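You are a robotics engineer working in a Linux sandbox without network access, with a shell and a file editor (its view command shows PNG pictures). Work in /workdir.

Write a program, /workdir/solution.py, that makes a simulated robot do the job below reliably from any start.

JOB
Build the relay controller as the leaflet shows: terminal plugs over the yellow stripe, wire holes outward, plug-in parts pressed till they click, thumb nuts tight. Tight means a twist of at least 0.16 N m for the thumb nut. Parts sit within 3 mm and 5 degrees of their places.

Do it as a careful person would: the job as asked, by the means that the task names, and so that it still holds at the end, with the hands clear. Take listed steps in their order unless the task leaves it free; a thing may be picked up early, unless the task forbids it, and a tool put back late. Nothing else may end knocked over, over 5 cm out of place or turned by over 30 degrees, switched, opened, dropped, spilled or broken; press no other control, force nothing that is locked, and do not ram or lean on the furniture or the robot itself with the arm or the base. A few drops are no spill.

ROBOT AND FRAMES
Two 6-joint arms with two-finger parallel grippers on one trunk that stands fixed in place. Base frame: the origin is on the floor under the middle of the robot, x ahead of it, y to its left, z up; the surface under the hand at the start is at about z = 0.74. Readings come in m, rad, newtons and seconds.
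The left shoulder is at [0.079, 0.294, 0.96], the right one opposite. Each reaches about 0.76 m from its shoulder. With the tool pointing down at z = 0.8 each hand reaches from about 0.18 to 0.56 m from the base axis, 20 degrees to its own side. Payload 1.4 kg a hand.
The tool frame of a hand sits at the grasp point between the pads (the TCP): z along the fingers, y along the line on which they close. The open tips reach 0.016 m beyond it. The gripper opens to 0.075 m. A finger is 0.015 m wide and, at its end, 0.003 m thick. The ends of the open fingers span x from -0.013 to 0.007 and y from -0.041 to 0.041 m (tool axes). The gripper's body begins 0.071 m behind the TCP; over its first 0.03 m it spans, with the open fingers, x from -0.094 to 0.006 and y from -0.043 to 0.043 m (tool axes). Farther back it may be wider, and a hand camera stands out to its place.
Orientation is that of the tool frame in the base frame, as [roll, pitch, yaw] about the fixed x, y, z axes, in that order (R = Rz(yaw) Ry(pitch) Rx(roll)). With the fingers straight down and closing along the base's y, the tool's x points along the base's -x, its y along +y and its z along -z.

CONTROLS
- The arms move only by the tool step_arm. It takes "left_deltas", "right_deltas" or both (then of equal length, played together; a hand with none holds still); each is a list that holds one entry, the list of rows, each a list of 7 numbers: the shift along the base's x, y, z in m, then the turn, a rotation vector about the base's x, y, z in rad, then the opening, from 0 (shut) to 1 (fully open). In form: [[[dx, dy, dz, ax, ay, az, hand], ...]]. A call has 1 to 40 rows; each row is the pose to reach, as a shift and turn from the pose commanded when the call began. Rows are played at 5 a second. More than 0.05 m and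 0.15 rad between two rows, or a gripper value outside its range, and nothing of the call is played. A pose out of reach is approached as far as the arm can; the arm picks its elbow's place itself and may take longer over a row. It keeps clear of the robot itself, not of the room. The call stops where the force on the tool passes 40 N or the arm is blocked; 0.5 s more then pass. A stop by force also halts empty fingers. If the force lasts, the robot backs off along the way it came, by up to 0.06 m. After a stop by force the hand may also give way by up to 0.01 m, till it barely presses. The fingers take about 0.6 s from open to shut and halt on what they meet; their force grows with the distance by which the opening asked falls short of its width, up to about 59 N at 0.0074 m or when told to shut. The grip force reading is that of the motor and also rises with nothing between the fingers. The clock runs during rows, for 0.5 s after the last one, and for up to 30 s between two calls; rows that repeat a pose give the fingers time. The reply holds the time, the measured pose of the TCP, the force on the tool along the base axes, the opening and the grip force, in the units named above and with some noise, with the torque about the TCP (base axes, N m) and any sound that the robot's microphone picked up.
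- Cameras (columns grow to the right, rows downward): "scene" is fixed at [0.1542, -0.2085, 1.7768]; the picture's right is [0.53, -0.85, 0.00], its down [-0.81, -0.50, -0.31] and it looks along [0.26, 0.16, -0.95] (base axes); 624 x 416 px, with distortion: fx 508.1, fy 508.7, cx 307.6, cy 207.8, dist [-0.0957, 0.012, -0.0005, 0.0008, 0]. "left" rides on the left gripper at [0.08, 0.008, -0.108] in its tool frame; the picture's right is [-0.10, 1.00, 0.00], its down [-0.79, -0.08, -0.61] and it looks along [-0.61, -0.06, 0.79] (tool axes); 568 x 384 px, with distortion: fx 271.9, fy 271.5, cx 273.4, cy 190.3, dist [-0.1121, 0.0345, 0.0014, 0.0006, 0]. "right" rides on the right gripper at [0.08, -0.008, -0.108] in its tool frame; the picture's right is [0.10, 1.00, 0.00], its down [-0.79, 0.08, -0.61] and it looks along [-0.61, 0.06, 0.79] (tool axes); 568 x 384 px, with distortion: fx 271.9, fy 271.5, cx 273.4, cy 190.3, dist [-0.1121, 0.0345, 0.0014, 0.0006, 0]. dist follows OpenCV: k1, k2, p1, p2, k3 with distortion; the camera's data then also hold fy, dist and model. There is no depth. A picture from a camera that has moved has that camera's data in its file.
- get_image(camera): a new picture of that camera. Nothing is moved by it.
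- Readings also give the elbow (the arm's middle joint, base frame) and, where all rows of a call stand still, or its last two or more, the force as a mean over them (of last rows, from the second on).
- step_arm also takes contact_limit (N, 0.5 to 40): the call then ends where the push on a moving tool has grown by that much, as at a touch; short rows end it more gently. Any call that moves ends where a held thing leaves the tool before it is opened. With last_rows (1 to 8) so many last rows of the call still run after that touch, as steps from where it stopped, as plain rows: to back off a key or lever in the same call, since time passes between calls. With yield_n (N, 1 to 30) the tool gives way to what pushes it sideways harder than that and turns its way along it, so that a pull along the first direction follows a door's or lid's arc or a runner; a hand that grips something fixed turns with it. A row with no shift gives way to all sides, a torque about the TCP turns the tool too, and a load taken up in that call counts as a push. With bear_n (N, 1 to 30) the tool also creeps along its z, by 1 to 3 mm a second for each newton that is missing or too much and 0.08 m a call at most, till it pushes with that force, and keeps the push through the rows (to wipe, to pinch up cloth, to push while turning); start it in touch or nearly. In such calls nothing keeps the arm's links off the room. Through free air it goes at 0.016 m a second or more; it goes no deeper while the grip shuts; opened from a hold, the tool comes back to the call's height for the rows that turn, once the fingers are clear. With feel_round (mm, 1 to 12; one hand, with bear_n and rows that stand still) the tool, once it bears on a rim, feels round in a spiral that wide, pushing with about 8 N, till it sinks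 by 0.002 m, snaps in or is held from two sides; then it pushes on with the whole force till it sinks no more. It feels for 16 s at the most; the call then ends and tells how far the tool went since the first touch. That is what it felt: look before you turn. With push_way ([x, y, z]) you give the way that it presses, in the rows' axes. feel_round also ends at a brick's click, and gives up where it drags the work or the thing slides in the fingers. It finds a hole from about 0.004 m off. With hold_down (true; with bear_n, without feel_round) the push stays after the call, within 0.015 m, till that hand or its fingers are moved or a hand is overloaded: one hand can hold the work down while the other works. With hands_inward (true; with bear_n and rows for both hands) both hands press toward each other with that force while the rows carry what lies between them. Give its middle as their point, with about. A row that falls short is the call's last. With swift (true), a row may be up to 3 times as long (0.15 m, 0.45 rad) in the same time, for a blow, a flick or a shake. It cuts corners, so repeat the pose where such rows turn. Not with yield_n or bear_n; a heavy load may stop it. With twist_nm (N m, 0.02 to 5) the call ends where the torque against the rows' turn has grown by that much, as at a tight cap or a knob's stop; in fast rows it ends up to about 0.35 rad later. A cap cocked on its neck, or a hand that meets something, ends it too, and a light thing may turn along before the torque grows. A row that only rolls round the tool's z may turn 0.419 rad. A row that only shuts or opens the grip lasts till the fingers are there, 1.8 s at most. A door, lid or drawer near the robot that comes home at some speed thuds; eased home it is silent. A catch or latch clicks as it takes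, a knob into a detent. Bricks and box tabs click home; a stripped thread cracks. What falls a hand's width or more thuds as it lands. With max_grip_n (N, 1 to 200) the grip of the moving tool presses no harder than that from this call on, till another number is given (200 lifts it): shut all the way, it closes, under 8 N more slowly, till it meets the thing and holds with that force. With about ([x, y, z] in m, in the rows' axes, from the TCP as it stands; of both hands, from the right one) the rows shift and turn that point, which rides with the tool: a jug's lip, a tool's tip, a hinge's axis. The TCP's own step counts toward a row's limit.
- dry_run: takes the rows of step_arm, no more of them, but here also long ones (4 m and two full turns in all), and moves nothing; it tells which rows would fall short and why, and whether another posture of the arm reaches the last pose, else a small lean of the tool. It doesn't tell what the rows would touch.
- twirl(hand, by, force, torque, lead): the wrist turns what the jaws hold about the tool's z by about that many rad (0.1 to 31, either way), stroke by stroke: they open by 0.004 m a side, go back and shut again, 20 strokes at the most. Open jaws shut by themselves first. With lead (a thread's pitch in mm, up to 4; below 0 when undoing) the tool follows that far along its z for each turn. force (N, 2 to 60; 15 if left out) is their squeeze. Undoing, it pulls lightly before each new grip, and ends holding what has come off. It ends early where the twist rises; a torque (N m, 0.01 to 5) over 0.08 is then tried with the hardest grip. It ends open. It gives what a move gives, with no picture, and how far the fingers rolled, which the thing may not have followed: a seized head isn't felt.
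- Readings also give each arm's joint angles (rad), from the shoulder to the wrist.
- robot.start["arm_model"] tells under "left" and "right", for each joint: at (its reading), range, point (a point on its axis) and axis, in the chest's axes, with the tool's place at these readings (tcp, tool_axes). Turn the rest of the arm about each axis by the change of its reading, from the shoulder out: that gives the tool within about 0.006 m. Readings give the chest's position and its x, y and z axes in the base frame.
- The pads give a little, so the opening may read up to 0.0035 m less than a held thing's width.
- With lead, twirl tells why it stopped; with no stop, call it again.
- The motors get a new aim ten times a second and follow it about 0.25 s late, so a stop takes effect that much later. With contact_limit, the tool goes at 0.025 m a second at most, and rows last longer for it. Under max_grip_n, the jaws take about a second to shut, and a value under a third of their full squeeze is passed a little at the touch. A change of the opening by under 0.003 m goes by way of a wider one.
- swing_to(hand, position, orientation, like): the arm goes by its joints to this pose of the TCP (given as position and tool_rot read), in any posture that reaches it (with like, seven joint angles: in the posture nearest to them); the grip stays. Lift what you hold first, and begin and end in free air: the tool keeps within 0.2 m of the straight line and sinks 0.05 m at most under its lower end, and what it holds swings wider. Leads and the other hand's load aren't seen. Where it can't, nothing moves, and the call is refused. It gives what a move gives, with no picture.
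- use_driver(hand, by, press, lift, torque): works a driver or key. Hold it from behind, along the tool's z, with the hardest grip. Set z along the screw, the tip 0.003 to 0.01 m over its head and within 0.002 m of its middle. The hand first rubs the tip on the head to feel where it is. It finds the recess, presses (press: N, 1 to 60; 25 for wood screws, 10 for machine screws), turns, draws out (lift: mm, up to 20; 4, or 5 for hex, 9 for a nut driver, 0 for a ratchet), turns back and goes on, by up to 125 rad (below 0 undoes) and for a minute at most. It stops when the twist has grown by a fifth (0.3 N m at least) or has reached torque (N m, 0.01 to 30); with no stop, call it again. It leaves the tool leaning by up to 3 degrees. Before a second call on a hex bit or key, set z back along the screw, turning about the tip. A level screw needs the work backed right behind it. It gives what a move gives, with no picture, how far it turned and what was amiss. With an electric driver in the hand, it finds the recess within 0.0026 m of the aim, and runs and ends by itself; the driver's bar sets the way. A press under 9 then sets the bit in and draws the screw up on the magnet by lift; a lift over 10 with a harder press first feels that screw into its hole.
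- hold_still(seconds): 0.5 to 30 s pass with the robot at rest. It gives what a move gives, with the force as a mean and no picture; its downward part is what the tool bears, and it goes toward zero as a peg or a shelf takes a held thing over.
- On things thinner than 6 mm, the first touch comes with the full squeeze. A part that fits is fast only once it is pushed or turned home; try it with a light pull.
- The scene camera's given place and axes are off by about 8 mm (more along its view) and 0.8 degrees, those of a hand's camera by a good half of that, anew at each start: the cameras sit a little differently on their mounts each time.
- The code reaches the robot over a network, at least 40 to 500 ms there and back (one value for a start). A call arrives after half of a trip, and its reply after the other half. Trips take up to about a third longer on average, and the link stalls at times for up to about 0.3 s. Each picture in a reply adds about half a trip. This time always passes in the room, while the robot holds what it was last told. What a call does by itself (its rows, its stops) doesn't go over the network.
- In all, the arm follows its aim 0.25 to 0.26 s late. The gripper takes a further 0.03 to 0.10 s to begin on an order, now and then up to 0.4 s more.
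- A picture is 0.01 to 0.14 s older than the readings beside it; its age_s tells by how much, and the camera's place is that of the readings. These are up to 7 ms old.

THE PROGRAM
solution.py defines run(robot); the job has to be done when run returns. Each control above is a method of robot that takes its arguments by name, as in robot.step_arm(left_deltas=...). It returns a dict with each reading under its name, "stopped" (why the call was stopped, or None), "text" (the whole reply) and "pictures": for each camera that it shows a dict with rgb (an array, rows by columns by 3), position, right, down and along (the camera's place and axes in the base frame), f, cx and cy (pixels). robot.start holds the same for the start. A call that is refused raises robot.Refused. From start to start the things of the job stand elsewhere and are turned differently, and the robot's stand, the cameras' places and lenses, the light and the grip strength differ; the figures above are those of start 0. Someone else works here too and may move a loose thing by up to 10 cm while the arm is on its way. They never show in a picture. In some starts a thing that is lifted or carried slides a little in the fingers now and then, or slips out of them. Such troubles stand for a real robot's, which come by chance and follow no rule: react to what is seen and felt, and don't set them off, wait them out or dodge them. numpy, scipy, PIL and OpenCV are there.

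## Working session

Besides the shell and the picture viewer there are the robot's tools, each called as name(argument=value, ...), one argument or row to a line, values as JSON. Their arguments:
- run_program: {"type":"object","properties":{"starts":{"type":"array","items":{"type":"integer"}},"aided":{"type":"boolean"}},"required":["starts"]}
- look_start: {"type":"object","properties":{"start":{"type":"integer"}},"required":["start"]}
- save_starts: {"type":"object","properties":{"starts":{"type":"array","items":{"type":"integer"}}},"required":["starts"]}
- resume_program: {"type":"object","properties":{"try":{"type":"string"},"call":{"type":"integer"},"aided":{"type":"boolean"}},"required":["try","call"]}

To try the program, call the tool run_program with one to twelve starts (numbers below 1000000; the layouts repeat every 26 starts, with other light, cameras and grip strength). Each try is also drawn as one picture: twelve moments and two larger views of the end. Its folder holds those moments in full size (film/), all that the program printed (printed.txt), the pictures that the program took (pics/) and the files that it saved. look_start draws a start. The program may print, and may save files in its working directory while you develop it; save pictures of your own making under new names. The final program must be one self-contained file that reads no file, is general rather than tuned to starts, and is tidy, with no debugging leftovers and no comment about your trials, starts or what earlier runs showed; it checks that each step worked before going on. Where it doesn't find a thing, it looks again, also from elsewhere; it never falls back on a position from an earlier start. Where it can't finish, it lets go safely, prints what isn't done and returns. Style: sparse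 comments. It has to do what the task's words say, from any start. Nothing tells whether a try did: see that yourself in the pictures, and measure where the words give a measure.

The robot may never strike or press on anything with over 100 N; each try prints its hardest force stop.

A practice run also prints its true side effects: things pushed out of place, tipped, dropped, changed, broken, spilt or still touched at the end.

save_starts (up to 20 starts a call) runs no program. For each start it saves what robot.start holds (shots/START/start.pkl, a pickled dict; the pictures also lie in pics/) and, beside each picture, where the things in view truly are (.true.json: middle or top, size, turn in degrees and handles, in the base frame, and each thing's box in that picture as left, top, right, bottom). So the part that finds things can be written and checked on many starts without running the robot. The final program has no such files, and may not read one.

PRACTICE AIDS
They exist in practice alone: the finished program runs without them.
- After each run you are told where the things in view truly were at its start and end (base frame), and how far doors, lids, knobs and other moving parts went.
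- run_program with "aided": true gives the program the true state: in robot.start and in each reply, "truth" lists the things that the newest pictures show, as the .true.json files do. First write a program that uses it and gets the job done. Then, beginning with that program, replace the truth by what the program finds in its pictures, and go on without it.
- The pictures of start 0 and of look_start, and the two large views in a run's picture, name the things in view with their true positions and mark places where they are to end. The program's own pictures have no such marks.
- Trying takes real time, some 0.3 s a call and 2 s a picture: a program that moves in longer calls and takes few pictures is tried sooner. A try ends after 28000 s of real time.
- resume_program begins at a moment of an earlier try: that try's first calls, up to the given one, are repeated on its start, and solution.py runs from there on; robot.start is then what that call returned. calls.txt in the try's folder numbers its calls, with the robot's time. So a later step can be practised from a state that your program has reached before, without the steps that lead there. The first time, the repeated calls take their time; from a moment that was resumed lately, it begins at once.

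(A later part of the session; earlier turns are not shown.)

```bash
cd /workdir && cat src/70_job.py
```

```text
# ---------------------------------------------------------------- handling parts

SQUEEZE = 45
HARDEST = 200
STEP = 5 * DEG
# A nut runs freely for this angle at least. The twist that is read includes the wrist's friction.
FREE_RUN = 1750 * DEG
TIGHT = 0.42


def spot(bench, arm, part, doubt=FLAT):
    """Brings a part's pose up to date from where the hand is; False if it should show and doesn't."""
    kind, shot = part.kind, bench.look(arm)
    others = neighbours([bench.fixture, *bench.things(part)], part.centre)
    T, rating = kind.track(shot, part.T, (6, 3, 2) if shot.share > 0.35 else (12, 6, 3, 2), doubt, others)
    trace('track', shot.share, rating, mmdeg(offset_of(T, part.T)))
    if rating > 0.15:
        part.T = T
    return rating > 0.15 or shot.sees(apply(part.T, kind.paint.points), others).mean() < 0.4


def pose_in_hand(kind, shot, T, grounded, caution):
    """A held part may have stayed, shifted along the ground, slid down or swung; gives the likeliest pose and its rating."""
    across, pivot = shot.tool[:3, 1], shot.tool @ TO_PINCH
    ahead = unit(np.cross(across, EZ))
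    up = np.cross(ahead, across)
    axes = np.kron(np.eye(2), np.column_stack([ahead, across, up]))
    shifted, slid = (axes @ spread(np.array(d) * MM, (0.004, 0.03, 0.01)) @ axes.T for d in ((2, 1, 0.1), (0.1, 0.5, 2)))
    usual = shifted if grounded else slid
    guesses = [(1, np.eye(4), usual),
               *((0.85 if grounded else 0.65, pose(p=a * MM * ahead), shifted) for a in (-9, -6, -3, 3, 6, 9)),
               *((0.55 if grounded else 0.85, pose(p=-a * MM * up), slid) for a in (3, 6, 9, 12)),
               *((0.5, pivot @ turn(1, a * DEG) @ inv(pivot), usual) for a in (-36, -24, -12, 12, 24, 36))]
    fits = [(odds, *kind.track(shot, move @ T, (5, 3, 2), doubt)) for odds, move, doubt in guesses]
    return max(fits, key=lambda fit: fit[0] ** caution * (fit[2] + 0.1))[1:]


def sense(bench, grip, grounded=False, caution=2):
    """Looks how a held part sits in the fingers."""
    arm, kind = grip.arm, grip.part.kind
    if not grip.holding:
        raise Mishap(f"the {kind.name} isn't in the fingers")
    shot = bench.look(arm, [(kind.shape, grip.T)])
    T, rating = pose_in_hand(kind, shot, grip.T, grounded, caution)
    trace('sense', shot.share, rating, grounded, mmdeg(offset_of(inv(arm.tool) @ T, inv(grip.hold))), T)
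    grip.hold = inv(T) @ arm.tool
    arm.load = apply(inv(grip.hold), np.vstack([kind.paint.points, kind.shape.corners]))


def straddle(bench, grip):
    """Brings the open fingers down round a part."""
    arm, part, kind = grip.arm, grip.part, grip.part.kind
    tool = part.T @ grip.hold
    depth = apply(part.T, kind.paint.points)[:, 2].max() - apply(tool, gripper_probes(grip.span))[:, 2].min()
    tried_before = any(norm(T[:3, 3] - tool[:3, 3]) < 0.02 for other in bench.arms for T in other.setbacks)
    arm.opening = grip.span + 2 * grip.gap
    bench.go(arm, arm.above(tool, depth + 0.018))
    if not spot(bench, arm, part) and not tried_before:
        raise Mishap(f"the {kind.name} isn't where it was")
    drift = np.zeros(3)
    for _ in range(3):
        tool = part.T @ grip.hold
        down = arm.lifted(arm.joints(pose(p=-drift) @ tool), depth + 0.01)[::-1]
        arm.follow(np.vstack([arm.q, down]), 0.15)
        miss = apply(arm.tool, PINCH) - apply(tool, PINCH)
        trace('down', miss @ tool[:3, :3] * 1e3)
        if miss[2] < 0.005 and norm(miss) < 0.007:
            break
        if arm.adrift:
            raise Mishap(f"the {arm.hand} arm can't get down to the {kind.name}")
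        drift += np.clip(0.7 * miss * (1, 1, 0), -0.004, 0.004)
        arm.follow(arm.lifted(arm.q, 0.015), 0.3)
        spot(bench, arm, part)
    else:
        raise Mishap(f"the fingers don't get round the {kind.name}")
    spot(bench, arm, part)
    for _ in range(3):
        tool = part.T @ grip.hold
        miss = (apply(arm.tool, PINCH) - apply(tool, PINCH)) @ tool[:3, :3]
        trace('miss', miss * 1e3)
        if (abs(miss) < (0.002, 0.003, 0.002)).all():
            break
        arm.glide(tool, 0.04)


def pick(bench, grip):
    arm, part, kind = grip.arm, grip.part, grip.part.kind
    straddle(bench, grip)
    arm.grip(0, max_grip_n=HARDEST if kind.large else SQUEEZE)
    trace('gripped', arm.width * 1e3, grip.span * 1e3)
    seat = inv(arm.tool) @ part.T
    across = unit(EY - seat[:3, 2] * seat[1, 2]) if kind.round and grip.axis < 2 else seat[:3, grip.axis]
    pinch = apply(seat, kind.pinch if grip.axis < 2 else kind.shape.centre)
    squaring = pose(rotation(np.cross(across * np.sign(across[1]), EY)), pinch * (1, 0, 1)) @ pose(p=-pinch)
    grip.hold, bench.grip = inv(squaring @ seat), grip
    bench.parts.remove(part)
    arm.heard = ""
    sense(bench, grip, grounded=True)


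def hand_back(bench, T):
    """Notes that the held part now rests in this pose."""
    grip, bench.grip = bench.grip, None
    grip.arm.load, grip.part.T = np.zeros((0, 3)), T
    bench.parts.append(grip.part)


def release(bench, grip, T):
    hand_back(bench, T)
    grip.arm.grip(grip.span + 2 * RELEASE_GAP)
    grip.arm.follow(grip.arm.lifted(grip.arm.q, 0.02), 0.2)


def set_down(bench, grip, T, rest):
    arm = grip.arm
    bench.go(arm, arm.above(T @ grip.hold, 0.022))
    sense(bench, grip)
    arm.glide(raised(T, -0.003) @ grip.hold, 0.1)
    trace('set', mmdeg(offset_of(grip.T, T)))
    release(bench, grip, rest)


def put_by(bench, grip):
    """Lowers a held part onto whatever is under it."""
    drop = bench.terrain().clearance(grip.T, grip.part.kind.paint.points, 0)
    grip.arm.glide(raised(grip.arm.tool, -max(drop, 0)))
    release(bench, grip, grip.T)


def dives(bench, grip, entry):
    """Lowers a held part onto its mate time after time, each time where it most likely fits; yields where it lands."""
    arm = grip.arm
    landed = grip.T[:3, 3] - entry[:3, 3]
    if norm(landed[:2]) < 0.003 and landed[2] < 0.001:
        yield landed
    bench.go(arm, arm.above(entry @ grip.hold, 0.018))
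    sense(bench, grip)
    spots = np.mgrid[-14:15, -14:15, :1][..., 0].transpose(1, 2, 0) * 0.5 * MM
    belief, drift = (1 + (norm(spots) / 0.002) ** 2) ** -2, np.zeros(3)
    for attempt in range(9):
        best = spots.reshape(-1, 3)[ndimage.gaussian_filter(belief, 2).argmax()]
        target = pose(p=best - drift) @ entry
        if attempt:
            arm.follow(arm.lifted(arm.q, max(entry[2, 3] - grip.T[2, 3], 0) + 0.008), 0.2)
            sense(bench, grip, caution=2 if attempt < 2 else 1)
        if joint_margin(arm.calibration.joints(target @ grip.hold)) < -0.03:
            return
        if arm.adrift:
            arm.regain(bench.terrain())
        arm.settle(raised(target, 0.007) @ grip.hold)
        if not attempt:
            sense(bench, grip)
        trace('over', mmdeg(offset_of(grip.T, target)))
        arm.follow(np.vstack([arm.q, arm.joints(np.array([raised(target, z) @ grip.hold for z in (0.004, -0.009)]))]), 0.06)
        landed = grip.T[:3, 3] - entry[:3, 3]
        trace('dive', attempt, best[:2] * 1e3, drift[:2] * 1e3, landed * 1e3)
        if not grip.holding:
            raise Mishap(f"the {grip.part.kind.name} has slipped out")
        yield landed
        landed = landed * (1, 1, 0)
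        belief *= 1 - 0.85 * np.exp(-(norm(spots - landed) / 0.0017) ** 4)
        drift += np.clip(landed - best, -0.004, 0.004) / min(attempt + 1.5, 3)


def lower(bench, grip, goal):
    """Slides a part down its studs."""
    arm = grip.arm
    arm.glide(raised(goal, -0.004) @ grip.hold)
    for newtons in (5, 8, 12):
        trace('lowered', mmdeg(offset_of(grip.T, goal)))
        if grip.T[2, 3] - goal[2, 3] < 0.0015 or not grip.holding:
            break
        arm.push(newtons, grip.T[:3, 3])
        arm.settle(raised(goal, -0.004) @ grip.hold)
    sense(bench, grip, grounded=True)
    return norm(grip.T[:2, 3] - goal[:2, 3]) < 0.0045 and grip.T[2, 3] - goal[2, 3] < (0.004 if grip.part.kind.large else 0.012)


def press(bench, grip, goal):
    """Presses a part into its socket, harder each time, till it clicks or is seen to be home."""
    for newtons in (10, 17, 24, 30):
        grip.arm.push(newtons, grip.T[:3, 3])
        trace('press', newtons, mmdeg(offset_of(grip.T, goal)), grip.arm.heard)
        if grip.arm.clicked:
            return True
        sense(bench, grip)
    return norm(grip.T[:3, 3] - goal[:3, 3]) < 0.0025


def stroke_of(arm, place, hold):
    """The longest run of a nut's poses, turning clockwise, that the arm can follow with this hold."""
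    poses = pose(p=place) @ turn(2, -np.arange(0, 4 * np.pi, STEP))
    runs, count = ndimage.label(arm.strain(poses @ hold) < 1.7)
    return poses[runs == 1 + np.bincount(runs)[1:].argmax()] if count else poses[:0]


def screw(bench, arm, tools, speed, newtons):
    """Turns the nut in the fingers along these poses, bit by bit once it may seat; True if it gets tight."""
    place = apply(tools[0], PINCH)
    stud = norm(STUDS - place[:2]).argmin()
    while len(tools):
        count = int(max((FREE_RUN - bench.turned[stud]) / STEP, np.interp(arm.twist, (0.15, TIGHT), (9, 2))))
        aims = arm.paced(np.vstack([arm.q, arm.joints(tools[:count])]), speed)
        bench.turned[stud] += len(tools[:count]) * STEP
        tools = tools[count:]
        if not arm.play(aims + [arm.bearing(q, -newtons * EZ, place) for q in aims], swift=True):
            arm.setbacks.append(arm.tool)
            raise Mishap(f"the turn was cut short: {arm.stopped}")
        trace('screw', count * 5, int(bench.turned[stud] / DEG), arm.width * 1e3, arm.twist, (inverse(arm.hand, arm.aim) - arm.q)[5], arm.heard)
        if arm.twist > TIGHT:
            arm.call("hold_still", seconds=0.5)
            if arm.twist > 0.85 * TIGHT:
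                return True
    return False


def start_nut(bench, grip, entry):
    """Gives a nut its first turn and tries with a light pull whether the thread has caught."""
    arm = grip.arm
    tools = stroke_of(arm, np.r_[entry[:2, 3], grip.T[2, 3]], grip.hold) @ grip.hold
    if len(tools):
        screw(bench, arm, tools[norm(offset_of(tools, arm.tool)[:, 3:]).argmin():], 1.0, 3)
    before = grip.T
    arm.glide(raised(arm.tool, 0.013), 0.1)
    sense(bench, grip)
    trace('started', before, grip.T, arm.heard)
    return grip.T[2, 3] - before[2, 3] < 0.005 and norm(grip.T[:2, 3] - entry[:2, 3]) < 0.004


def tighten(bench, arm, part):
    """Runs a started nut down, stroke by stroke."""
    tilts = np.array([0, 10, -10, 20, -20]) * DEG
    holds = tool_pose(0.0115 * EZ, 0, tilts) @ inv(TO_PINCH)
    hold = max(holds, key=lambda hold: len(stroke_of(arm, part.T[:3, 3], hold)) - 30 * abs(hold[2, 0]))
    length = len(stroke_of(arm, part.T[:3, 3], hold))
    for stroke in range(int(2 * FREE_RUN / (length * STEP)) if length > 5 else 0):
        tools = stroke_of(arm, part.T[:3, 3], hold) @ hold
        arm.grip(0.044)
        back = tools[norm(offset_of(tools, arm.tool)[:, 3:]).argmin()::-1]
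        arm.follow(np.vstack([arm.q, arm.joints(raised(back, 0.001))]), 2.2, swift=True)
        if stroke % 2 == 0 and not spot(bench, arm, part, spread((1e-5, 1e-5, 0.003), 1e-4)):
            break
        trace('back', length * 5, mmdeg(offset_of(arm.tool, tools[0])), part.T[2, 3] * 1e3)
        arm.grip(0, max_grip_n=HARDEST)
        if arm.adrift or abs(arm.width - NUT.spans[0]) > 0.005:
            break
        if screw(bench, arm, raised(tools, arm.tool[2, 3] - tools[0, 2, 3]), 2.0, 1):
            arm.grip(0.044)
            if part.T[2, 3] < STACK_Z[NUT] + 0.004:
                return
    raise Mishap("the thumb nut doesn't run down")


def shows_in_place(bench, arm, part):
    others = neighbours([bench.fixture, *bench.things(part)], part.centre)

    def shows(shot):
        rating = part.kind.track(shot, part.T, (3, 2), spread(0.001, 0.02), others)[1]
        trace('confirm', part.kind.name, rating)
        return rating > 0.3

    return shows(bench.look(arm)) or any(map(shows, bench.survey(part.centre[None], 2, (), part)))


def fit(bench, grip, goal):
    """Brings a held part home; False if it is still in the fingers."""
    arm, part, kind = grip.arm, grip.part, grip.part.kind
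    plugs_in = kind.name in SOCKETS
    entry = raised(goal, RIM_Z - SEAT_Z if plugs_in else STUD_TOP - goal[2, 3])
    if kind is NUT:
        entry = [*stroke_of(arm, entry[:3, 3], grip.hold), entry][0]
    for landed in dives(bench, grip, entry):
        if kind is NUT:
            if (landed[2] < -0.0007 or norm(landed[:2]) < 0.0013) and start_nut(bench, grip, entry):
                hand_back(bench, pose(p=np.r_[goal[:2, 3], np.clip(grip.T[2, 3], goal[2, 3], STUD_TOP - 0.002)]))
                tighten(bench, arm, part)
                part.T, part.fitted = goal, True
                return True
        elif (plugs_in and arm.clicked) or (landed[2] < -0.003 and (press if plugs_in else lower)(bench, grip, goal)):
            if plugs_in and landed[2] >= -0.003:
                press(bench, grip, goal)
            release(bench, grip, goal)
            part.fitted = plugs_in or shows_in_place(bench, arm, part)
            return True
    return False


# ---------------------------------------------------------------- the job

def open_goals(bench, kind):
    if kind.name in SOCKETS:
        goals = [shift(x * MM, y * MM, BOARD_Z + SEAT_Z) for x, y in SOCKETS[kind.name]]
    else:
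        goals = [shift(x, y, STACK_Z[kind]) for x, y in ([(0, 0)] if kind.large else STUDS)]
    return [T for T in goals if all(norm(T[:2, 3] - part.T[:2, 3]) > 0.01 for part in bench.fitted(kind))]


def seek(bench, kind):
    """Looks for missing parts round the place where one was lost, or else over the whole table."""
    place, bench.lost = bench.lost, None
    points = TABLE_AREA if place is None else TABLE_AREA[np.argsort(norm((TABLE_AREA - place)[:, :2]))[:45]]
    shots = bench.survey(points, 16 if place is None else 4)
    bench.search([kind], shots, points, [raised(goal, 0.003) for goal in open_goals(bench, kind)])
    trace('sought', kind.name, place, *[part.T for part in bench.loose(kind)])


def fetch(bench, kind):
    plan = Plan(bench, kind, open_goals(bench, kind))
    part = min(bench.loose(kind), key=lambda part: plan.taking(part).cost)
    if not bench.inspect(part):
        return
    for goal in open_goals(bench, kind) if kind.reversible else ():
        if norm(part.T[:3, 3] - goal[:3, 3]) < 0.002:
            part.T, part.fitted = goal, True
            return
    grip = plan.taking(part)
    if grip.hold is None:
        raise Mishap(f"the fingers can't get at the {kind.name}")
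    tool = part.T @ grip.hold
    trace('====', kind.name, grip.arm.hand, grip.cost, grip.gap, part.T, tool)
    try:
        pick(bench, grip)
    except Mishap:
        grip.arm.setbacks.append(tool)
        raise


def deliver(bench, grip):
    kind = grip.part.kind
    plan = Plan(bench, kind, open_goals(bench, kind))
    goal, cost = plan.fitting(grip.arm, grip.hold, grip.span, bench.terrain())
    T, rest, detour = plan.leaving(grip)
    misses = norm(offset_of(plan.goals, grip.T) * (1, 1, 0, 0.01, 0.01, 0.01))
    if misses.min() < 0.004:
        goal, cost = plan.goals[misses.argmin()], 0
    trace('goal', goal, cost, T, detour)
    if goal is not None and cost <= detour and grip.tries < 2:
        grip.tries += 1
        try:
            if fit(bench, grip, goal):
                return
        except Mishap:
            grip.arm.setbacks.append(goal @ grip.hold)
            raise
    grip.tries += 2
    if T is None or grip.tries > 6:
        put_by(bench, grip)
    else:
        set_down(bench, grip, T, rest)


def recover(bench):
    """Notes a part that has left the fingers, and frees empty fingers."""
    grip, arm = bench.grip, bench.busy
    if grip and not grip.holding:
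        bench.grip, bench.lost, arm.load = None, grip.T[:3, 3], np.zeros((0, 3))
    if arm and not bench.grip and arm.opening == 0:
        arm.grip(arm.width + 0.012)


def advance(bench, kind):
    """Takes the next step with the parts of this kind."""
    try:
        recover(bench)
        if bench.grip:
            deliver(bench, bench.grip)
        elif bench.lost is not None or not bench.loose(kind):
            seek(bench, kind)
        else:
            fetch(bench, kind)
    except Mishap as mishap:
        trace('MISHAP', mishap)


def withdraw(bench):
    """Sets down what is still held and takes the hands clear."""
    for _ in range(6):
        try:
            recover(bench)
            if bench.grip:
                bench.grip.tries += 2
                deliver(bench, bench.grip)
            bench.park()
            return
        except Mishap as mishap:
            trace('MISHAP', mishap)
    print("Not done: taking the hands clear")


def run(robot):
    bench = Bench(robot)
    bench.take_stock()
    trace('stock', len(bench.parts))
    for kind in ORDER:
        for _ in range(10 * kind.count + 30):
            if open_goals(bench, kind):
                advance(bench, kind)
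        if open_goals(bench, kind):
            break
    trace('end', len(bench.survey(np.array([[0, 0, 0.05]]), 2)) if not bench.grip else 0)
    withdraw(bench)
    missing = [f"{len(open_goals(bench, kind))} x {kind.name}" for kind in ORDER if open_goals(bench, kind)]
    print("Not done: " + ", ".join(missing) if missing else "The controller is built.")
```

```bash
cd /workdir && cat src/40_arm.py src/55_bench.py
```

```text
# ---------------------------------------------------------------- the arms

class Mishap(Exception):
    """A step didn't go as meant."""


class Arm:
    """One arm with its camera. Poses are in the mat's frame, but for aim and reading, which are the motors' own."""

    FRICTION = np.array([5, 13, 10, 7, 7, 7]) * 1e-3
    # Balls round the hand, its camera and the line of sight, and the x and z of the trunk's upper front edge.
    BULK = np.array([(x, side * y, z, radius) for side in (1, -1) for x, y, z, radius in (
        (110, 5, -126, 23), (70, 0, -95, 22), (-89, 56, -60, 36), (4, 60, -58, 33), (-13, 35, -25, 49), (-32, 0, -184, 65))]) * MM
    TRUNK = np.array([0.132, 0.855])
    STIFFNESS = np.array([80, 80, 80, 10, 10, 10])
    SHAKE = np.array([-1.5, 1.55, -1.45, 1.3, -1.2, 1.05, -0.9, 0])

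    def __init__(self, robot, hand, site):
        self.robot, self.hand, self.heard = robot, hand, ""
        self.take(robot.start)
        self.aim, self.adrift, self.setbacks = self.reading, False, []
        self.opening, self.load, self.trim = FULL_OPENING, np.zeros((0, 3)), np.eye(4)
        self.calibration = Calibration(hand, site)
        picture = robot.start["pictures"][hand]
        self.camera = HandCamera(self.calibration, inv(self.reading) @ Shot(picture).T)
        self.camera.find_mount([picture])
        self.rest = inverse(hand, tool_pose([0.27, 0.47 * SIDE[hand], 0.98], 0.4 * SIDE[hand]))

    def take(self, reply):
        hand, side = self.hand, SIDE[self.hand]
        self.reading = pose(Rotation.from_euler("xyz", reply[hand + "_tool_rot"]).as_matrix(), reply[hand + "_position"])
        a = reply[hand + "_joint angles"]
        angles = [-side * a[0], a[1], a[3] - np.pi / 2, a[4], side * (a[5] - np.pi / 2), -side * a[6]]
        self.q = (angles + inverse(hand, self.reading)) / 2
        self.width, self.twist = reply[hand + "_grip_width"], reply[hand + "_moment"][2]
        self.text, self.stopped = reply["text"].lower(), reply.get("stopped")
        self.heard += "".join(line for line in self.text.splitlines() if line.startswith("heard"))

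    @property
    def clicked(self):
        return "snap" in self.heard or "click" in self.heard

    @property
    def tool(self):
        return self.calibration.tool(self.q) @ self.trim

    def joints(self, T):
        return feasible(self.calibration.joints(T @ inv(self.trim)))

    def above(self, T, height):
        return self.lifted(feasible(self.calibration.joints(T)), height)[-1]

    def room(self, q):
        """Roughly how far the hand stays from the trunk."""
        T = forward(self.hand, q)
        gaps = self.BULK[:, :3] @ np.swapaxes(T[..., :3:2, :3], -1, -2) + T[..., None, :3:2, 3] - self.TRUNK
        return (norm(np.maximum(gaps, 0)) - self.BULK[:, 3]).min(-1)

    def strain(self, T):
        """A cost for tool poses that grows toward the arm's limits and near poses that failed; infinite beyond reach."""
        q = self.calibration.joints(T)
        margin = np.minimum(joint_margin(q), np.minimum(0.04 + 6 * self.room(q), 0.5 * (q[..., 2] - Q_LOW[2])))
        cost = np.interp(margin, (0.03, 0.12, 0.35, 1), (2, 0.6, 0.1, 0), np.inf)
        for failed in self.setbacks:
            cost = cost + 2 * np.exp(-((T - failed) ** 2 / (0.2, 0.2, 0.2, 0.03 ** 2)).sum((-1, -2)))
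        return cost

    def allows(self, path):
        """Asks the robot whether a path keeps clear of its own body."""
        path = path[np.unique(np.linspace(0, len(path) - 1, 36).astype(int))]
        rows = np.c_[offset_of(forward(self.hand, path), self.aim), np.full(len(path), self.opening / FULL_OPENING)]
        for before, row in zip(rows[:, 3:6], rows[1:, 3:6]):
            if norm(row - before) > np.pi:
                row -= 2 * np.pi * unit(row)
        try:
            return "fall short" not in self.robot.dry_run(**{self.hand + "_deltas": [rows.tolist()]})["text"]
        except self.robot.Refused:
            return False

    @staticmethod
    def arc(start, goal, bulge):
        share = np.linspace(0, 1, 2 + int((abs(goal - start).max() + bulge / 2) / 0.03))[:, None]
        return start + share * (goal - start) + bulge * np.sqrt(share * (1 - share)) * [0, 0.5, -0.7, 0.1, 0, 0]

    @staticmethod
    def row_lengths(starts, ends):
        steps = offset_of(ends, starts)
        return np.maximum(norm(steps[:, :3]) / 0.047, norm(steps[:, 3:]) / 0.142)

    def call(self, name, **arguments):
        try:
            self.take(getattr(self.robot, name)(**arguments))
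        except self.robot.Refused as refusal:
            raise Mishap(f"the robot refused: {refusal}") from None

    def play(self, aims, **options):
        """Plays aims for the joints as rows; False if the call was cut short."""
        poses = forward(self.hand, feasible(np.array(aims)))
        starts = np.concatenate([[self.aim], poses[:-1]])
        counts = 1 + (self.row_lengths(starts, poses) / (3.1 if options.get("swift") else 1.04)).astype(int)
        poses = np.array([blend(A, B, (k + 1) / n) for A, B, n in zip(starts, poses, counts) for k in range(n)])
        for some in np.array_split(poses, 1 + (len(poses) - 1) // 40):
            rows = np.c_[offset_of(some, self.aim), np.full(len(some), self.opening / FULL_OPENING)]
            self.call("step_arm", **{self.hand + "_deltas": [rows.tolist()]}, **options)
            if self.stopped or "out of reach" in self.text or "robot's body" in self.text:
                trace("CUT", self.stopped, self.text[-200:].replace(chr(10), ' '))
                self.aim, self.adrift = self.reading, True
                return False
            self.aim = some[-1]
        return True

    def paced(self, path, speed):
        """Aims along a path that start and end gently, and lead by as much as friction holds the joints back."""
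        poses = forward(self.hand, path)
        steps = np.maximum(self.row_lengths(poses[:-1], poses[1:]), abs(np.diff(path[:, 2])) / 0.16)
        way = np.r_[0, np.cumsum(steps + 1e-9)]
        for n in itertools.count(1):
            paces = np.minimum(speed, 0.4 * np.minimum(np.arange(n, 0, -1), np.arange(n) + 1))
            if paces.sum() >= way[-1]:
                break
        stations = np.cumsum(paces) * way[-1] / paces.sum()
        aims, lead = np.column_stack([np.interp(stations, way, a) for a in path.T]), 0
        for k, step in enumerate(np.diff(aims, axis=0, prepend=path[:1])):
            lead = np.clip(lead + 4 * step, -self.FRICTION, self.FRICTION)
            aims[k] += 0.85 * lead
        return aims

    def follow(self, path, speed=1.0, **options):
        return self.play(self.paced(path, speed), **options)

    def lifted(self, q, height):
        """A path straight up, or back from the shoulder where the arm is stretched."""
        n = 1 + int(height / 0.015)
        path = [q]
        for _ in range(n):
            T = forward(self.hand, path[-1])
            up = inverse(self.hand, raised(T, height / n))
            if joint_margin(up) < min(0.03, joint_margin(q)):
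                up = path[-1] - np.eye(6)[1] * height / n / norm((T[:3, 3] - shoulder(self.hand))[:2])
            path.append(up)

    def route(self, start, goal, terrain, bulge):
        probes = np.vstack([gripper_probes(max(self.width, self.opening)), self.load])
        ends = self.calibration.tool(np.array([start, goal]))[:, 2, 3]
        for height in np.arange(ends.min(), 0.3 + ends.max(), 0.012):
            up, down = (self.lifted(q, max(height - z, 0)) for q, z in zip((start, goal), ends))
            across = self.arc(up[-1], down[-1], bulge)
            if terrain.clearance(self.calibration.tool(across), probes, 0.014).min() > 0.02:
                break
        return np.vstack([up, across, down[::-1]])

    def travel(self, goal, terrain, speed=1.0):
        """Goes to these joint angles over everything that is in the way."""
        if self.adrift:
            self.regain(terrain)
        self.trim = np.eye(4)
        for bulge in (0, 0.5, 1.0):
            path = self.route(self.q, goal, terrain, bulge)
            if self.allows(path):
                break
        else:
            if self.room(goal) < self.room(self.q):
                raise Mishap(f"the trunk is in the {self.hand} arm's way")
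        if not self.follow(path, speed):
            raise Mishap(f"the {self.hand} arm was held up: {self.stopped}")

    def regain(self, terrain):
        """Rises to free air and sets the aim anew, since a stop leaves it unknown."""
        low = 0.02 - terrain.clearance(self.tool, np.vstack([gripper_probes(self.width), self.load]), 0.01)
        if low > 0:
            self.follow(self.lifted(self.q, low + 0.008), 0.6)
        if self.room(self.q) < 0.02:
            self.glide(shift(0.012, 0, 0) @ self.tool)
        q = np.clip(self.q, Q_LOW + 0.04, Q_HIGH - 0.04)
        T, side = forward(self.hand, q), SIDE[self.hand]
        like = [-side * q[0], q[1], 0, q[2] + np.pi / 2, q[3], side * q[4] + np.pi / 2, -side * q[5]]
        self.call("swing_to", hand=self.hand, position=T[:3, 3].tolist(), like=[float(a) for a in like],
                  orientation=Rotation.from_matrix(T[:3, :3]).as_euler("xyz").tolist())
        self.aim, self.adrift = T, False

    def line(self, T):
        start = self.tool
        return np.vstack([self.q, self.joints(np.array([blend(start, T, k / 8) for k in range(1, 9)]))])

    def glide(self, T, speed=0.15):
        return self.follow(self.line(T), speed)

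    def settle(self, T):
        """Goes to a pose close by, in free air, and shakes the friction out of the joints."""
        path = self.line(T)
        return self.play(np.vstack([self.paced(path, 0.3), path[-1] + self.SHAKE[:, None] * self.FRICTION]))

    def bearing(self, q, force, point):
        """How far the aims have to lead the joints for such a force at this point."""
        J = lever(point - self.calibration.tool(q)[:3, 3]) @ self.calibration.joint_slopes(q)
        return force @ J[:3] / self.STIFFNESS

    def push(self, newtons, point):
        """Presses straight down on what the hand touches, rocking it a little, and eases off again."""
        down = np.array([0.3, 0.6, 0.85, 1, 1, 1, 1, 1, 0.6, 0.25, 0.08])
        rock = np.zeros((len(down), 2))
        rock[3:7] = (0.1, 0), (-0.1, 0), (0, 0.1), (0, -0.1)
        return self.play(self.q + self.bearing(self.q, newtons * np.c_[rock, -down], point))

    def grip(self, opening, **options):
        self.opening = min(opening, FULL_OPENING)
        return self.play([self.q] * (4 if opening == 0 else 2), **options)

    def picture(self):
        """A picture taken once the arm has come to rest."""
        for _ in range(5):
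            picture, before = self.robot.get_image(camera=self.hand)["pictures"][self.hand], self.reading
            self.reading = Shot(picture).T @ inv(self.camera.nominal)
            self.q = inverse(self.hand, self.reading)
            if norm(self.reading[:3, 3] - before[:3, 3]) < 0.0025:
                break
        return picture


# ---------------------------------------------------------------- keeping track of the table

TABLE_AREA = np.array([(x, y, 0.005) for x in np.arange(-0.13, 0.38, 0.035) for y in np.arange(-0.51, 0.52, 0.035)
                       if x < 0.3 or abs(y) > 0.15])


class Outlooks:
    """The postures from which an arm can look over the table."""

    def __init__(self, arm, terrain):
        bearing, out, z, roll, tilt = (a.ravel() for a in np.meshgrid(
            np.arange(-70, 41, 11) * DEG * SIDE[arm.hand], np.arange(0.24, 0.62, 0.05), (0.083, 0.12, 0.2),
            np.arange(-105, 106, 30) * DEG, np.array([-20, 0, 25]) * DEG))
        T = tool_pose(np.zeros(3), bearing + roll, tilt)
        T[:, :2, 3] = np.c_[out * np.cos(bearing), out * np.sin(bearing)] + shoulder(arm.hand)[:2]
        T = inv(arm.calibration.site) @ T
        T[:, 2, 3] = z
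        T = T[arm.strain(T) < 1.2]
        self.tools = T[terrain.clearance(T, gripper_probes(FULL_OPENING)[::7], 0.03) > 0.03]
        self.cameras = self.tools @ arm.camera.mount
        self.frame = Shot(arm.robot.start["pictures"][arm.hand])
        self.frame.blocked = ndimage.maximum_filter(gripper_mask(self.frame, arm.camera.mount, FULL_OPENING), 31)

    def quality(self, points):
        out = np.zeros((len(self.tools), len(points)), np.float32)
        for k, point in enumerate(points):
            ray = point - self.cameras[:, :3, 3]
            uv = self.frame.pixels(np.einsum("ni,nij->nj", ray, self.cameras[:, :3, :3]))
            out[:, k] = (self.frame.shows(uv, 18 if len(points) > 1 else 45) * np.interp(norm(ray), (0.15, 0.33, 0.65), (1, 0.7, 0))
                         * np.interp(-unit(ray)[:, 2], (0.4, 0.65, 0.85, 1), (0, 1, 1, 0.7)))
        return out

    def unhidden(self, point, terrain):
        line = point + np.arange(0.015, 0.13, 0.006)[:, None, None] * unit(self.cameras[:, :3, 3] - point)
        return (line[..., 2] > terrain.height(line)).all(0)


class Bench:
    """What is known of the things on the table, and the looking that keeps it up to date."""

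    def __init__(self, robot):
        scene = Shot(robot.start["pictures"]["scene"])
        scene.balance()
        site, _ = match_mat(scene, shift(0.38, 0, 0.748), 0.25, np.arange(-10, 11, 2) * DEG)
        self.arms = [Arm(robot, hand, site) for hand in HANDS]
        self.parts, self.terrains, self.turned = [], {}, np.zeros(len(STUDS))
        self.busy = self.grip = self.lost = None
        self.whim, self.phantoms = np.random.default_rng(0), []
        self.fixture = (FIXTURE, np.eye(4))
        self.floor = Terrain([self.fixture])
        self.leaflets = [(LEAFLET, shift(0.25, y, TABLE_Z) @ turn(1, -LEAFLET_SLOPE)) for y in (-0.07, 0.08)]
        self.fixed = Terrain(self.leaflets, self.floor)
        for arm in self.arms:
            arm.camera.locate(robot.start["pictures"][arm.hand], arm.q, arm.width, [self.fixture], [])
            arm.travel(arm.rest, self.fixed)
        self.outlooks = [Outlooks(arm, self.fixed) for arm in self.arms]

    def things(self, but=None):
        return [(part.kind.shape, part.T) for part in self.parts if part is not but]

    def fitted(self, kind):
        return [part for part in self.parts if part.kind is kind and part.fitted]

    def loose(self, kind):
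        return [part for part in self.parts if part.kind is kind and not part.fitted]

    def terrain(self, but=None):
        key = b"".join(T.tobytes() for _, T in self.things(but))
        if key not in self.terrains:
            self.terrains = dict(list(self.terrains.items())[-1:] + [(key, Terrain(self.things(but), self.fixed))])
        return self.terrains[key]

    def ground(self, kind):
        """What a loose part of this kind may lie on."""
        return self.floor if kind.large else Terrain([(p.kind.shape, p.T) for p in self.parts if p.kind.large], self.floor)

    def park(self):
        if self.busy:
            self.busy.travel(self.busy.rest, self.terrain())
        self.busy = None

    def go(self, arm, q, speed=1.0):
        if arm is not self.busy:
            self.park()
            arm.adrift = True
        self.busy = arm
        arm.travel(q, self.terrain(), speed)

    def look(self, arm, held=()):
        """Takes a picture, and from it the tool's true pose."""
        scenery = [self.fixture] + [(BOARD.shape, part.T) for part in self.fitted(BOARD)]
        others = [thing for thing in self.things() if thing[1] is not scenery[-1][1]]
        shot = arm.camera.locate(arm.picture(), arm.q, arm.width, scenery, [*others, *held])
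        arm.trim = inv(arm.calibration.tool(arm.q)) @ shot.tool
        return shot

    def survey(self, points, count, earlier=(), part=None):
        """Pictures of these points from several sides; of all at once if they belong to one part."""
        quality = np.vstack([outlooks.quality(points) for outlooks in self.outlooks])
        eyes = np.vstack([outlooks.cameras[:, :3, 3] for outlooks in self.outlooks])
        options = [(arm, T) for arm, outlooks in zip(self.arms, self.outlooks) for T in outlooks.tools]
        side = np.array([SIDE[arm.hand] for arm, _ in options])
        appeal = self.whim.uniform(0.85, 1, len(options))
        if part:
            quality = quality.mean(1, keepdims=True) ** 2
            appeal *= 0.1 + np.concatenate([outlooks.unhidden(points[0], self.terrain(part)) for outlooks in self.outlooks])
            appeal *= 1 + 0.3 * side * (SIDE[self.busy.hand] if self.busy else 0)
        for shot in earlier:
            appeal *= np.minimum(norm(eyes - shot.eye) / 0.2, 1)
        need, chosen = np.ones(quality.shape[1]), []
        while len(chosen) < count and appeal.any():
            k = (quality @ need * appeal).argmax()
            appeal[k] = 0
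            if self.terrain().clearance(options[k][1], gripper_probes(FULL_OPENING), 0.02) > 0.02:
                chosen.append(options[k])
                need *= 1 - 0.75 * quality[k]
                appeal *= np.minimum(norm(eyes - eyes[k]) / (0.2 if part else 0.08), 1)
        shots = []
        for arm in sorted(self.arms, key=lambda arm: arm is not self.busy):
            postures = [arm.calibration.joints(T) for owner, T in chosen if owner is arm]
            while postures:
                arm.opening, q = FULL_OPENING, postures.pop(np.argmin(norm(np.array(postures) - arm.q)))
                try:
                    self.go(arm, q)
                    shots.append(self.look(arm))
                except Mishap as mishap:
                    trace('SKIPPED', mishap)
                    continue
        return shots

    def search(self, kinds, shots, points, hints=()):
        """Adds the missing parts of these kinds that the pictures show among these points or near these poses."""
        low, high = points.min(0) - 0.02, points.max(0) + 0.02
        evidence = Evidence(shots, low, high, self.ground(kinds[0]), self.leaflets[0][1])
        for kind in kinds:
            missing = kind.count - len(self.loose(kind) + self.fitted(kind))
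            known, ground = [self.fixture, *self.things()], self.ground(kind)
            fits = [refine(kind, shots, T, ground, neighbours(known, T[:3, 3])) for T in hints]
            fits = [(T, rating) for T, rating in fits if rating > 0.3]
            for place in evidence.places(kind, known)[:missing + 14]:
                if sum(rating > 0.5 for _, rating in fits) < missing:
                    fits.append(identify(kind, shots, place, ground, known + self.leaflets))
                    known += [(kind.shape, T) for T, rating in fits[-1:] if rating > 0.4]
            fits.sort(key=lambda fit: -fit[1] * 0.5 ** sum(norm(fit[0][:3, 3] - place) < 0.02 for place in self.phantoms))
            for T, rating in fits:
                part = Part(kind, T)
                if missing and rating > 0.17 and all(norm(part.centre - p.centre) > 0.011 for p in self.parts):
                    self.parts.append(part)
                    missing -= 1

    def take_stock(self):
        shots = self.survey(TABLE_AREA, 16)
        self.leaflets = [(LEAFLET, find_leaflet(shots))]
        self.fixed, self.terrains = Terrain(self.leaflets, self.floor), {}
        self.outlooks = [Outlooks(arm, self.fixed) for arm in self.arms]
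        self.search((BOARD, COVER, *SMALL_KINDS), shots, TABLE_AREA)

    def inspect(self, part):
        """Looks closely at a part to bring its pose up to date; False if it is gone."""
        kind, shots = part.kind, []
        others = [self.fixture, *self.leaflets, *self.things(part)]
        for count in (2, 1, 1):
            place = apply(part.T, kind.patch)
            corners = apply(part.T, kind.shape.corners[:8 * kind.large:2])
            shots += self.survey(np.vstack([place, corners]), count, shots, part)
            T, rating = identify(kind, shots, place, self.ground(kind), others, [part.T])
            trace("inspect", kind.name, len(shots), rating, certainty(kind, shots, T, others), T)
            if rating > 0.2:
                part.T = T
            if rating < 0.08 or (rating > 0.45 and certainty(kind, shots, T, others) > 0.12):
                break
        if rating <= 0.2:
            self.parts.remove(part)
            self.lost = part.centre
            self.phantoms.append(part.T[:3, 3])
        return rating > 0.2
```

```bash
cd /workdir && grep -n "====\|MISHAP\|CUT\|SKIPPED\|started\|goal" runs/015_start13/trace.txt | grep -v "can't get at" | tail -42 | cut -c1-220
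```

```text
134: 262  375.5 300 goal <-49.5 -30.0 21.6 | 0.0 0.0 0.0> 0.823 <-22.0 152.0 0.0 | -0.0 0.0 -15.0> 4.648
141: 277  400.4 316 ==== green plug left 0.216 0.011 <121.8 378.8 0.0 | -0.0 0.0 91.3> <121.8 378.8 26.0 | -180.0 -0.0 -88.7>
148: 284  411.0 323 goal <-49.5 28.0 21.6 | 0.0 0.0 0.0> 0.163 <-22.0 248.0 0.0 | 0.0 0.0 -60.0> 4.258
155: 302  444.0 343 ==== processor module right 5.812 0.011 <210.9 -141.6 -1.9 | -8.4 15.6 -29.9> <214.4 -139.6 22.0 | -171.6 14.1 154.5>
164: 311  455.7 352 goal None inf <114.0 -120.0 0.0 | -0.0 0.0 30.0> 4.923
168: 323  473.7 365 ==== processor module right 0.230 0.011 <112.6 -120.0 0.0 | -0.0 0.0 30.2> <112.6 -120.0 25.0 | -180.0 -0.0 -149.8>
175: 330  482.1 372 goal <-4.0 57.0 21.6 | 0.0 0.0 0.0> 0.153 <-22.0 -160.0 0.0 | 0.0 0.0 60.0> 4.250
182: 345  505.1 388 ==== long spacer right 0.175 0.011 <95.3 -32.1 0.0 | 0.0 -0.0 -114.3> <95.3 -32.1 34.0 | -180.0 0.0 125.7>
189: 352  516.1 395 goal <52.5 -80.0 18.6 | 0.0 0.0 -120.0> 0.106 <-22.0 -152.0 0.0 | 0.0 0.0 -120.0> 4.206
201: 373  545.7 417 ==== long spacer right 0.199 0.011 <154.1 -199.2 0.0 | 0.0 -0.0 -153.4> <154.1 -199.2 34.0 | -180.0 0.0 101.6>
208: 380  555.7 425 goal <-52.5 -80.0 18.6 | 0.0 0.0 -45.0> 0.129 <-22.0 -160.0 0.0 | -0.0 0.0 -135.0> 4.233
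217: 397  580.8 443 ==== long spacer right 0.513 0.011 <193.8 -46.8 0.0 | 0.0 -0.0 114.7> <193.9 -47.6 34.0 | -180.0 -5.0 99.7>
224: 404  588.6 450 goal <-52.5 80.0 18.6 | 0.0 0.0 165.0> 0.174 <-22.0 -152.0 0.0 | -0.0 -0.0 -120.0> 4.258
233: 421  613.3 468 ==== long spacer right 1.559 0.011 <217.2 14.4 -8.0 | 0.0 -0.0 -98.1> <214.4 13.2 25.5 | -180.0 20.0 -158.1>
240: 428  623.3 475 goal <52.5 80.0 18.6 | 0.0 0.0 -75.0> 0.787 <-22.0 152.0 0.0 | 0.0 0.0 -60.0> 4.601
249: 445  649.3 493 ==== cover right 0.185 0.011 <-30.9 -265.0 8.8 | 0.1 -0.0 84.5> <-30.9 -265.0 29.8 | 179.9 0.0 -95.5>
256: 452  660.4 500 goal <0.0 0.0 56.6 | 0.0 0.0 0.0> 0.126 <-15.0 -245.0 5.2 | -0.0 0.0 60.0> 4.210
265: 469  683.5 517 ==== thumb nut right 0.132 0.011 <37.0 -152.0 0.0 | 0.0 -0.0 84.6> <37.0 -152.0 18.5 | 180.0 -0.0 129.6>
272: 476  692.0 525 goal <52.5 -80.0 59.6 | 0.0 0.0 75.0> 0.104 <-22.0 -248.0 0.0 | 0.0 0.0 75.0> 4.209
279: 485  714.1 534 started <52.7 -80.0 63.2 | -0.1 -0.1 40.1> <52.3 -80.6 64.3 | -0.2 0.4 40.3> 
316: 547  855.4 600 ==== thumb nut right 0.205 0.011 <128.9 -5.8 0.0 | 0.0 -0.0 -118.1> <128.9 -5.8 18.5 | 180.0 -0.0 -58.1>
323: 554  863.1 607 goal <-52.5 -80.0 59.6 | 0.0 0.0 150.0> 0.115 <-22.0 -248.0 0.0 | 0.0 0.0 60.0> 4.216
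330: 563  881.9 616 started <-52.9 -81.9 63.5 | -0.3 0.2 30.7> <-51.7 -80.6 66.1 | -0.5 0.7 30.4> 
367: 624 1022.1 680 ==== thumb nut right 0.363 0.011 <107.2 -396.0 -6.3 | -0.0 -17.1 90.1> <107.2 -400.7 15.2 | 180.0 -12.1 90.1>
376: 633 1032.2 689 goal <-52.5 80.0 59.6 | 0.0 0.0 -150.0> 0.173 <-22.0 -248.0 0.0 | -0.0 -0.0 -120.0> 4.249
383: 642 1055.5 699 started <-53.2 79.2 64.2 | 0.3 0.3 115.4> <-52.4 79.9 67.6 | 0.5 -0.5 115.4> 
419: 702 1194.3 761 ==== thumb nut left 0.768 0.011 <188.8 100.7 0.0 | 0.0 -0.0 -145.1> <189.0 101.5 18.5 | 180.0 -5.0 -100.1>
427: 715 1211.0 774 goal <52.5 80.0 59.6 | 0.0 0.0 -165.0> 0.190 <-22.0 248.0 0.0 | 0.0 -0.0 90.0> 4.274
456: 755 1283.7 811 CUT stopped in row 20 (left hand): the force on the tool passed its limit at 43 N (the readings are from after the stop); the commanded pose is now the measured one ]] stops so far: 1, the hardest at 
457: 755 1283.7 811 MISHAP the left arm was held up: stopped in row 20 (left hand): the force on the tool passed its limit at 43 N (the readings are from after the stop); the commanded pose is now the measured one
458: 755 1283.7 811 goal None inf <-22.1 248.5 2.4 | 3.5 -3.5 59.9> 5.243
460: 760 1291.3 820 CUT stopped in row 12 (left hand): the force on the tool passed its limit at 43 N (the readings are from after the stop); the commanded pose is now the measured one ]] stops so far: 2, the hardest at 
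466: 838 1383.9 900 ==== thumb nut right 0.254 0.011 <45.7 21.5 64.3 | 0.0 -1.6 98.8> <45.8 21.0 82.8 | 179.2 -1.3 128.8>
473: 845 1391.6 907 goal <52.5 80.0 59.6 | 0.0 0.0 -75.0> 0.186 <-22.0 -248.0 0.0 | 0.0 -0.0 -135.0> 4.290
480: 854 1414.1 916 started <34.0 71.6 67.5 | 2.6 2.6 77.2> <33.4 66.1 70.0 | 2.8 3.2 77.1> 
490: 868 1454.8 928 CUT stopped in row 31 (right hand): the held thing left the tool; the commanded pose is now the measured one  axes: [[1.0, 0.0, 0.0], [0.0, 1.0, 0.0], [0.0, 0.0, 1.0]] stops so far: 2, the hardest at 
491: 868 1454.8 928 MISHAP the turn was cut short: stopped in row 31 (right hand): the held thing left the tool; the commanded pose is now the measured one
540:1030 1684.7 1096 ==== thumb nut left 0.947 0.011 <44.8 73.9 64.9 | 0.0 -1.7 110.5> <45.0 73.4 83.4 | 178.5 0.8 -129.5>
547:1037 1696.2 1103 goal <52.5 80.0 59.6 | 0.0 0.0 105.0> 0.160 <-22.0 248.0 0.0 | 0.0 0.0 120.0> 4.257
554:1047 1716.2 1113 started <52.2 109.6 65.7 | -0.6 4.3 -89.4> <54.9 110.1 68.1 | -2.5 3.2 -88.7> 
556:1050 1724.6 1115 CUT stopped in row 27 (left hand): the held thing left the tool; the commanded pose is now the measured one t axes: [[1.0, 0.0, 0.0], [0.0, 1.0, 0.0], [0.0, 0.0, 1.0]] stops so far: 2, the hardest at
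559:1058 1790.8 1115 MISHAP the thumb nut has slipped out
```

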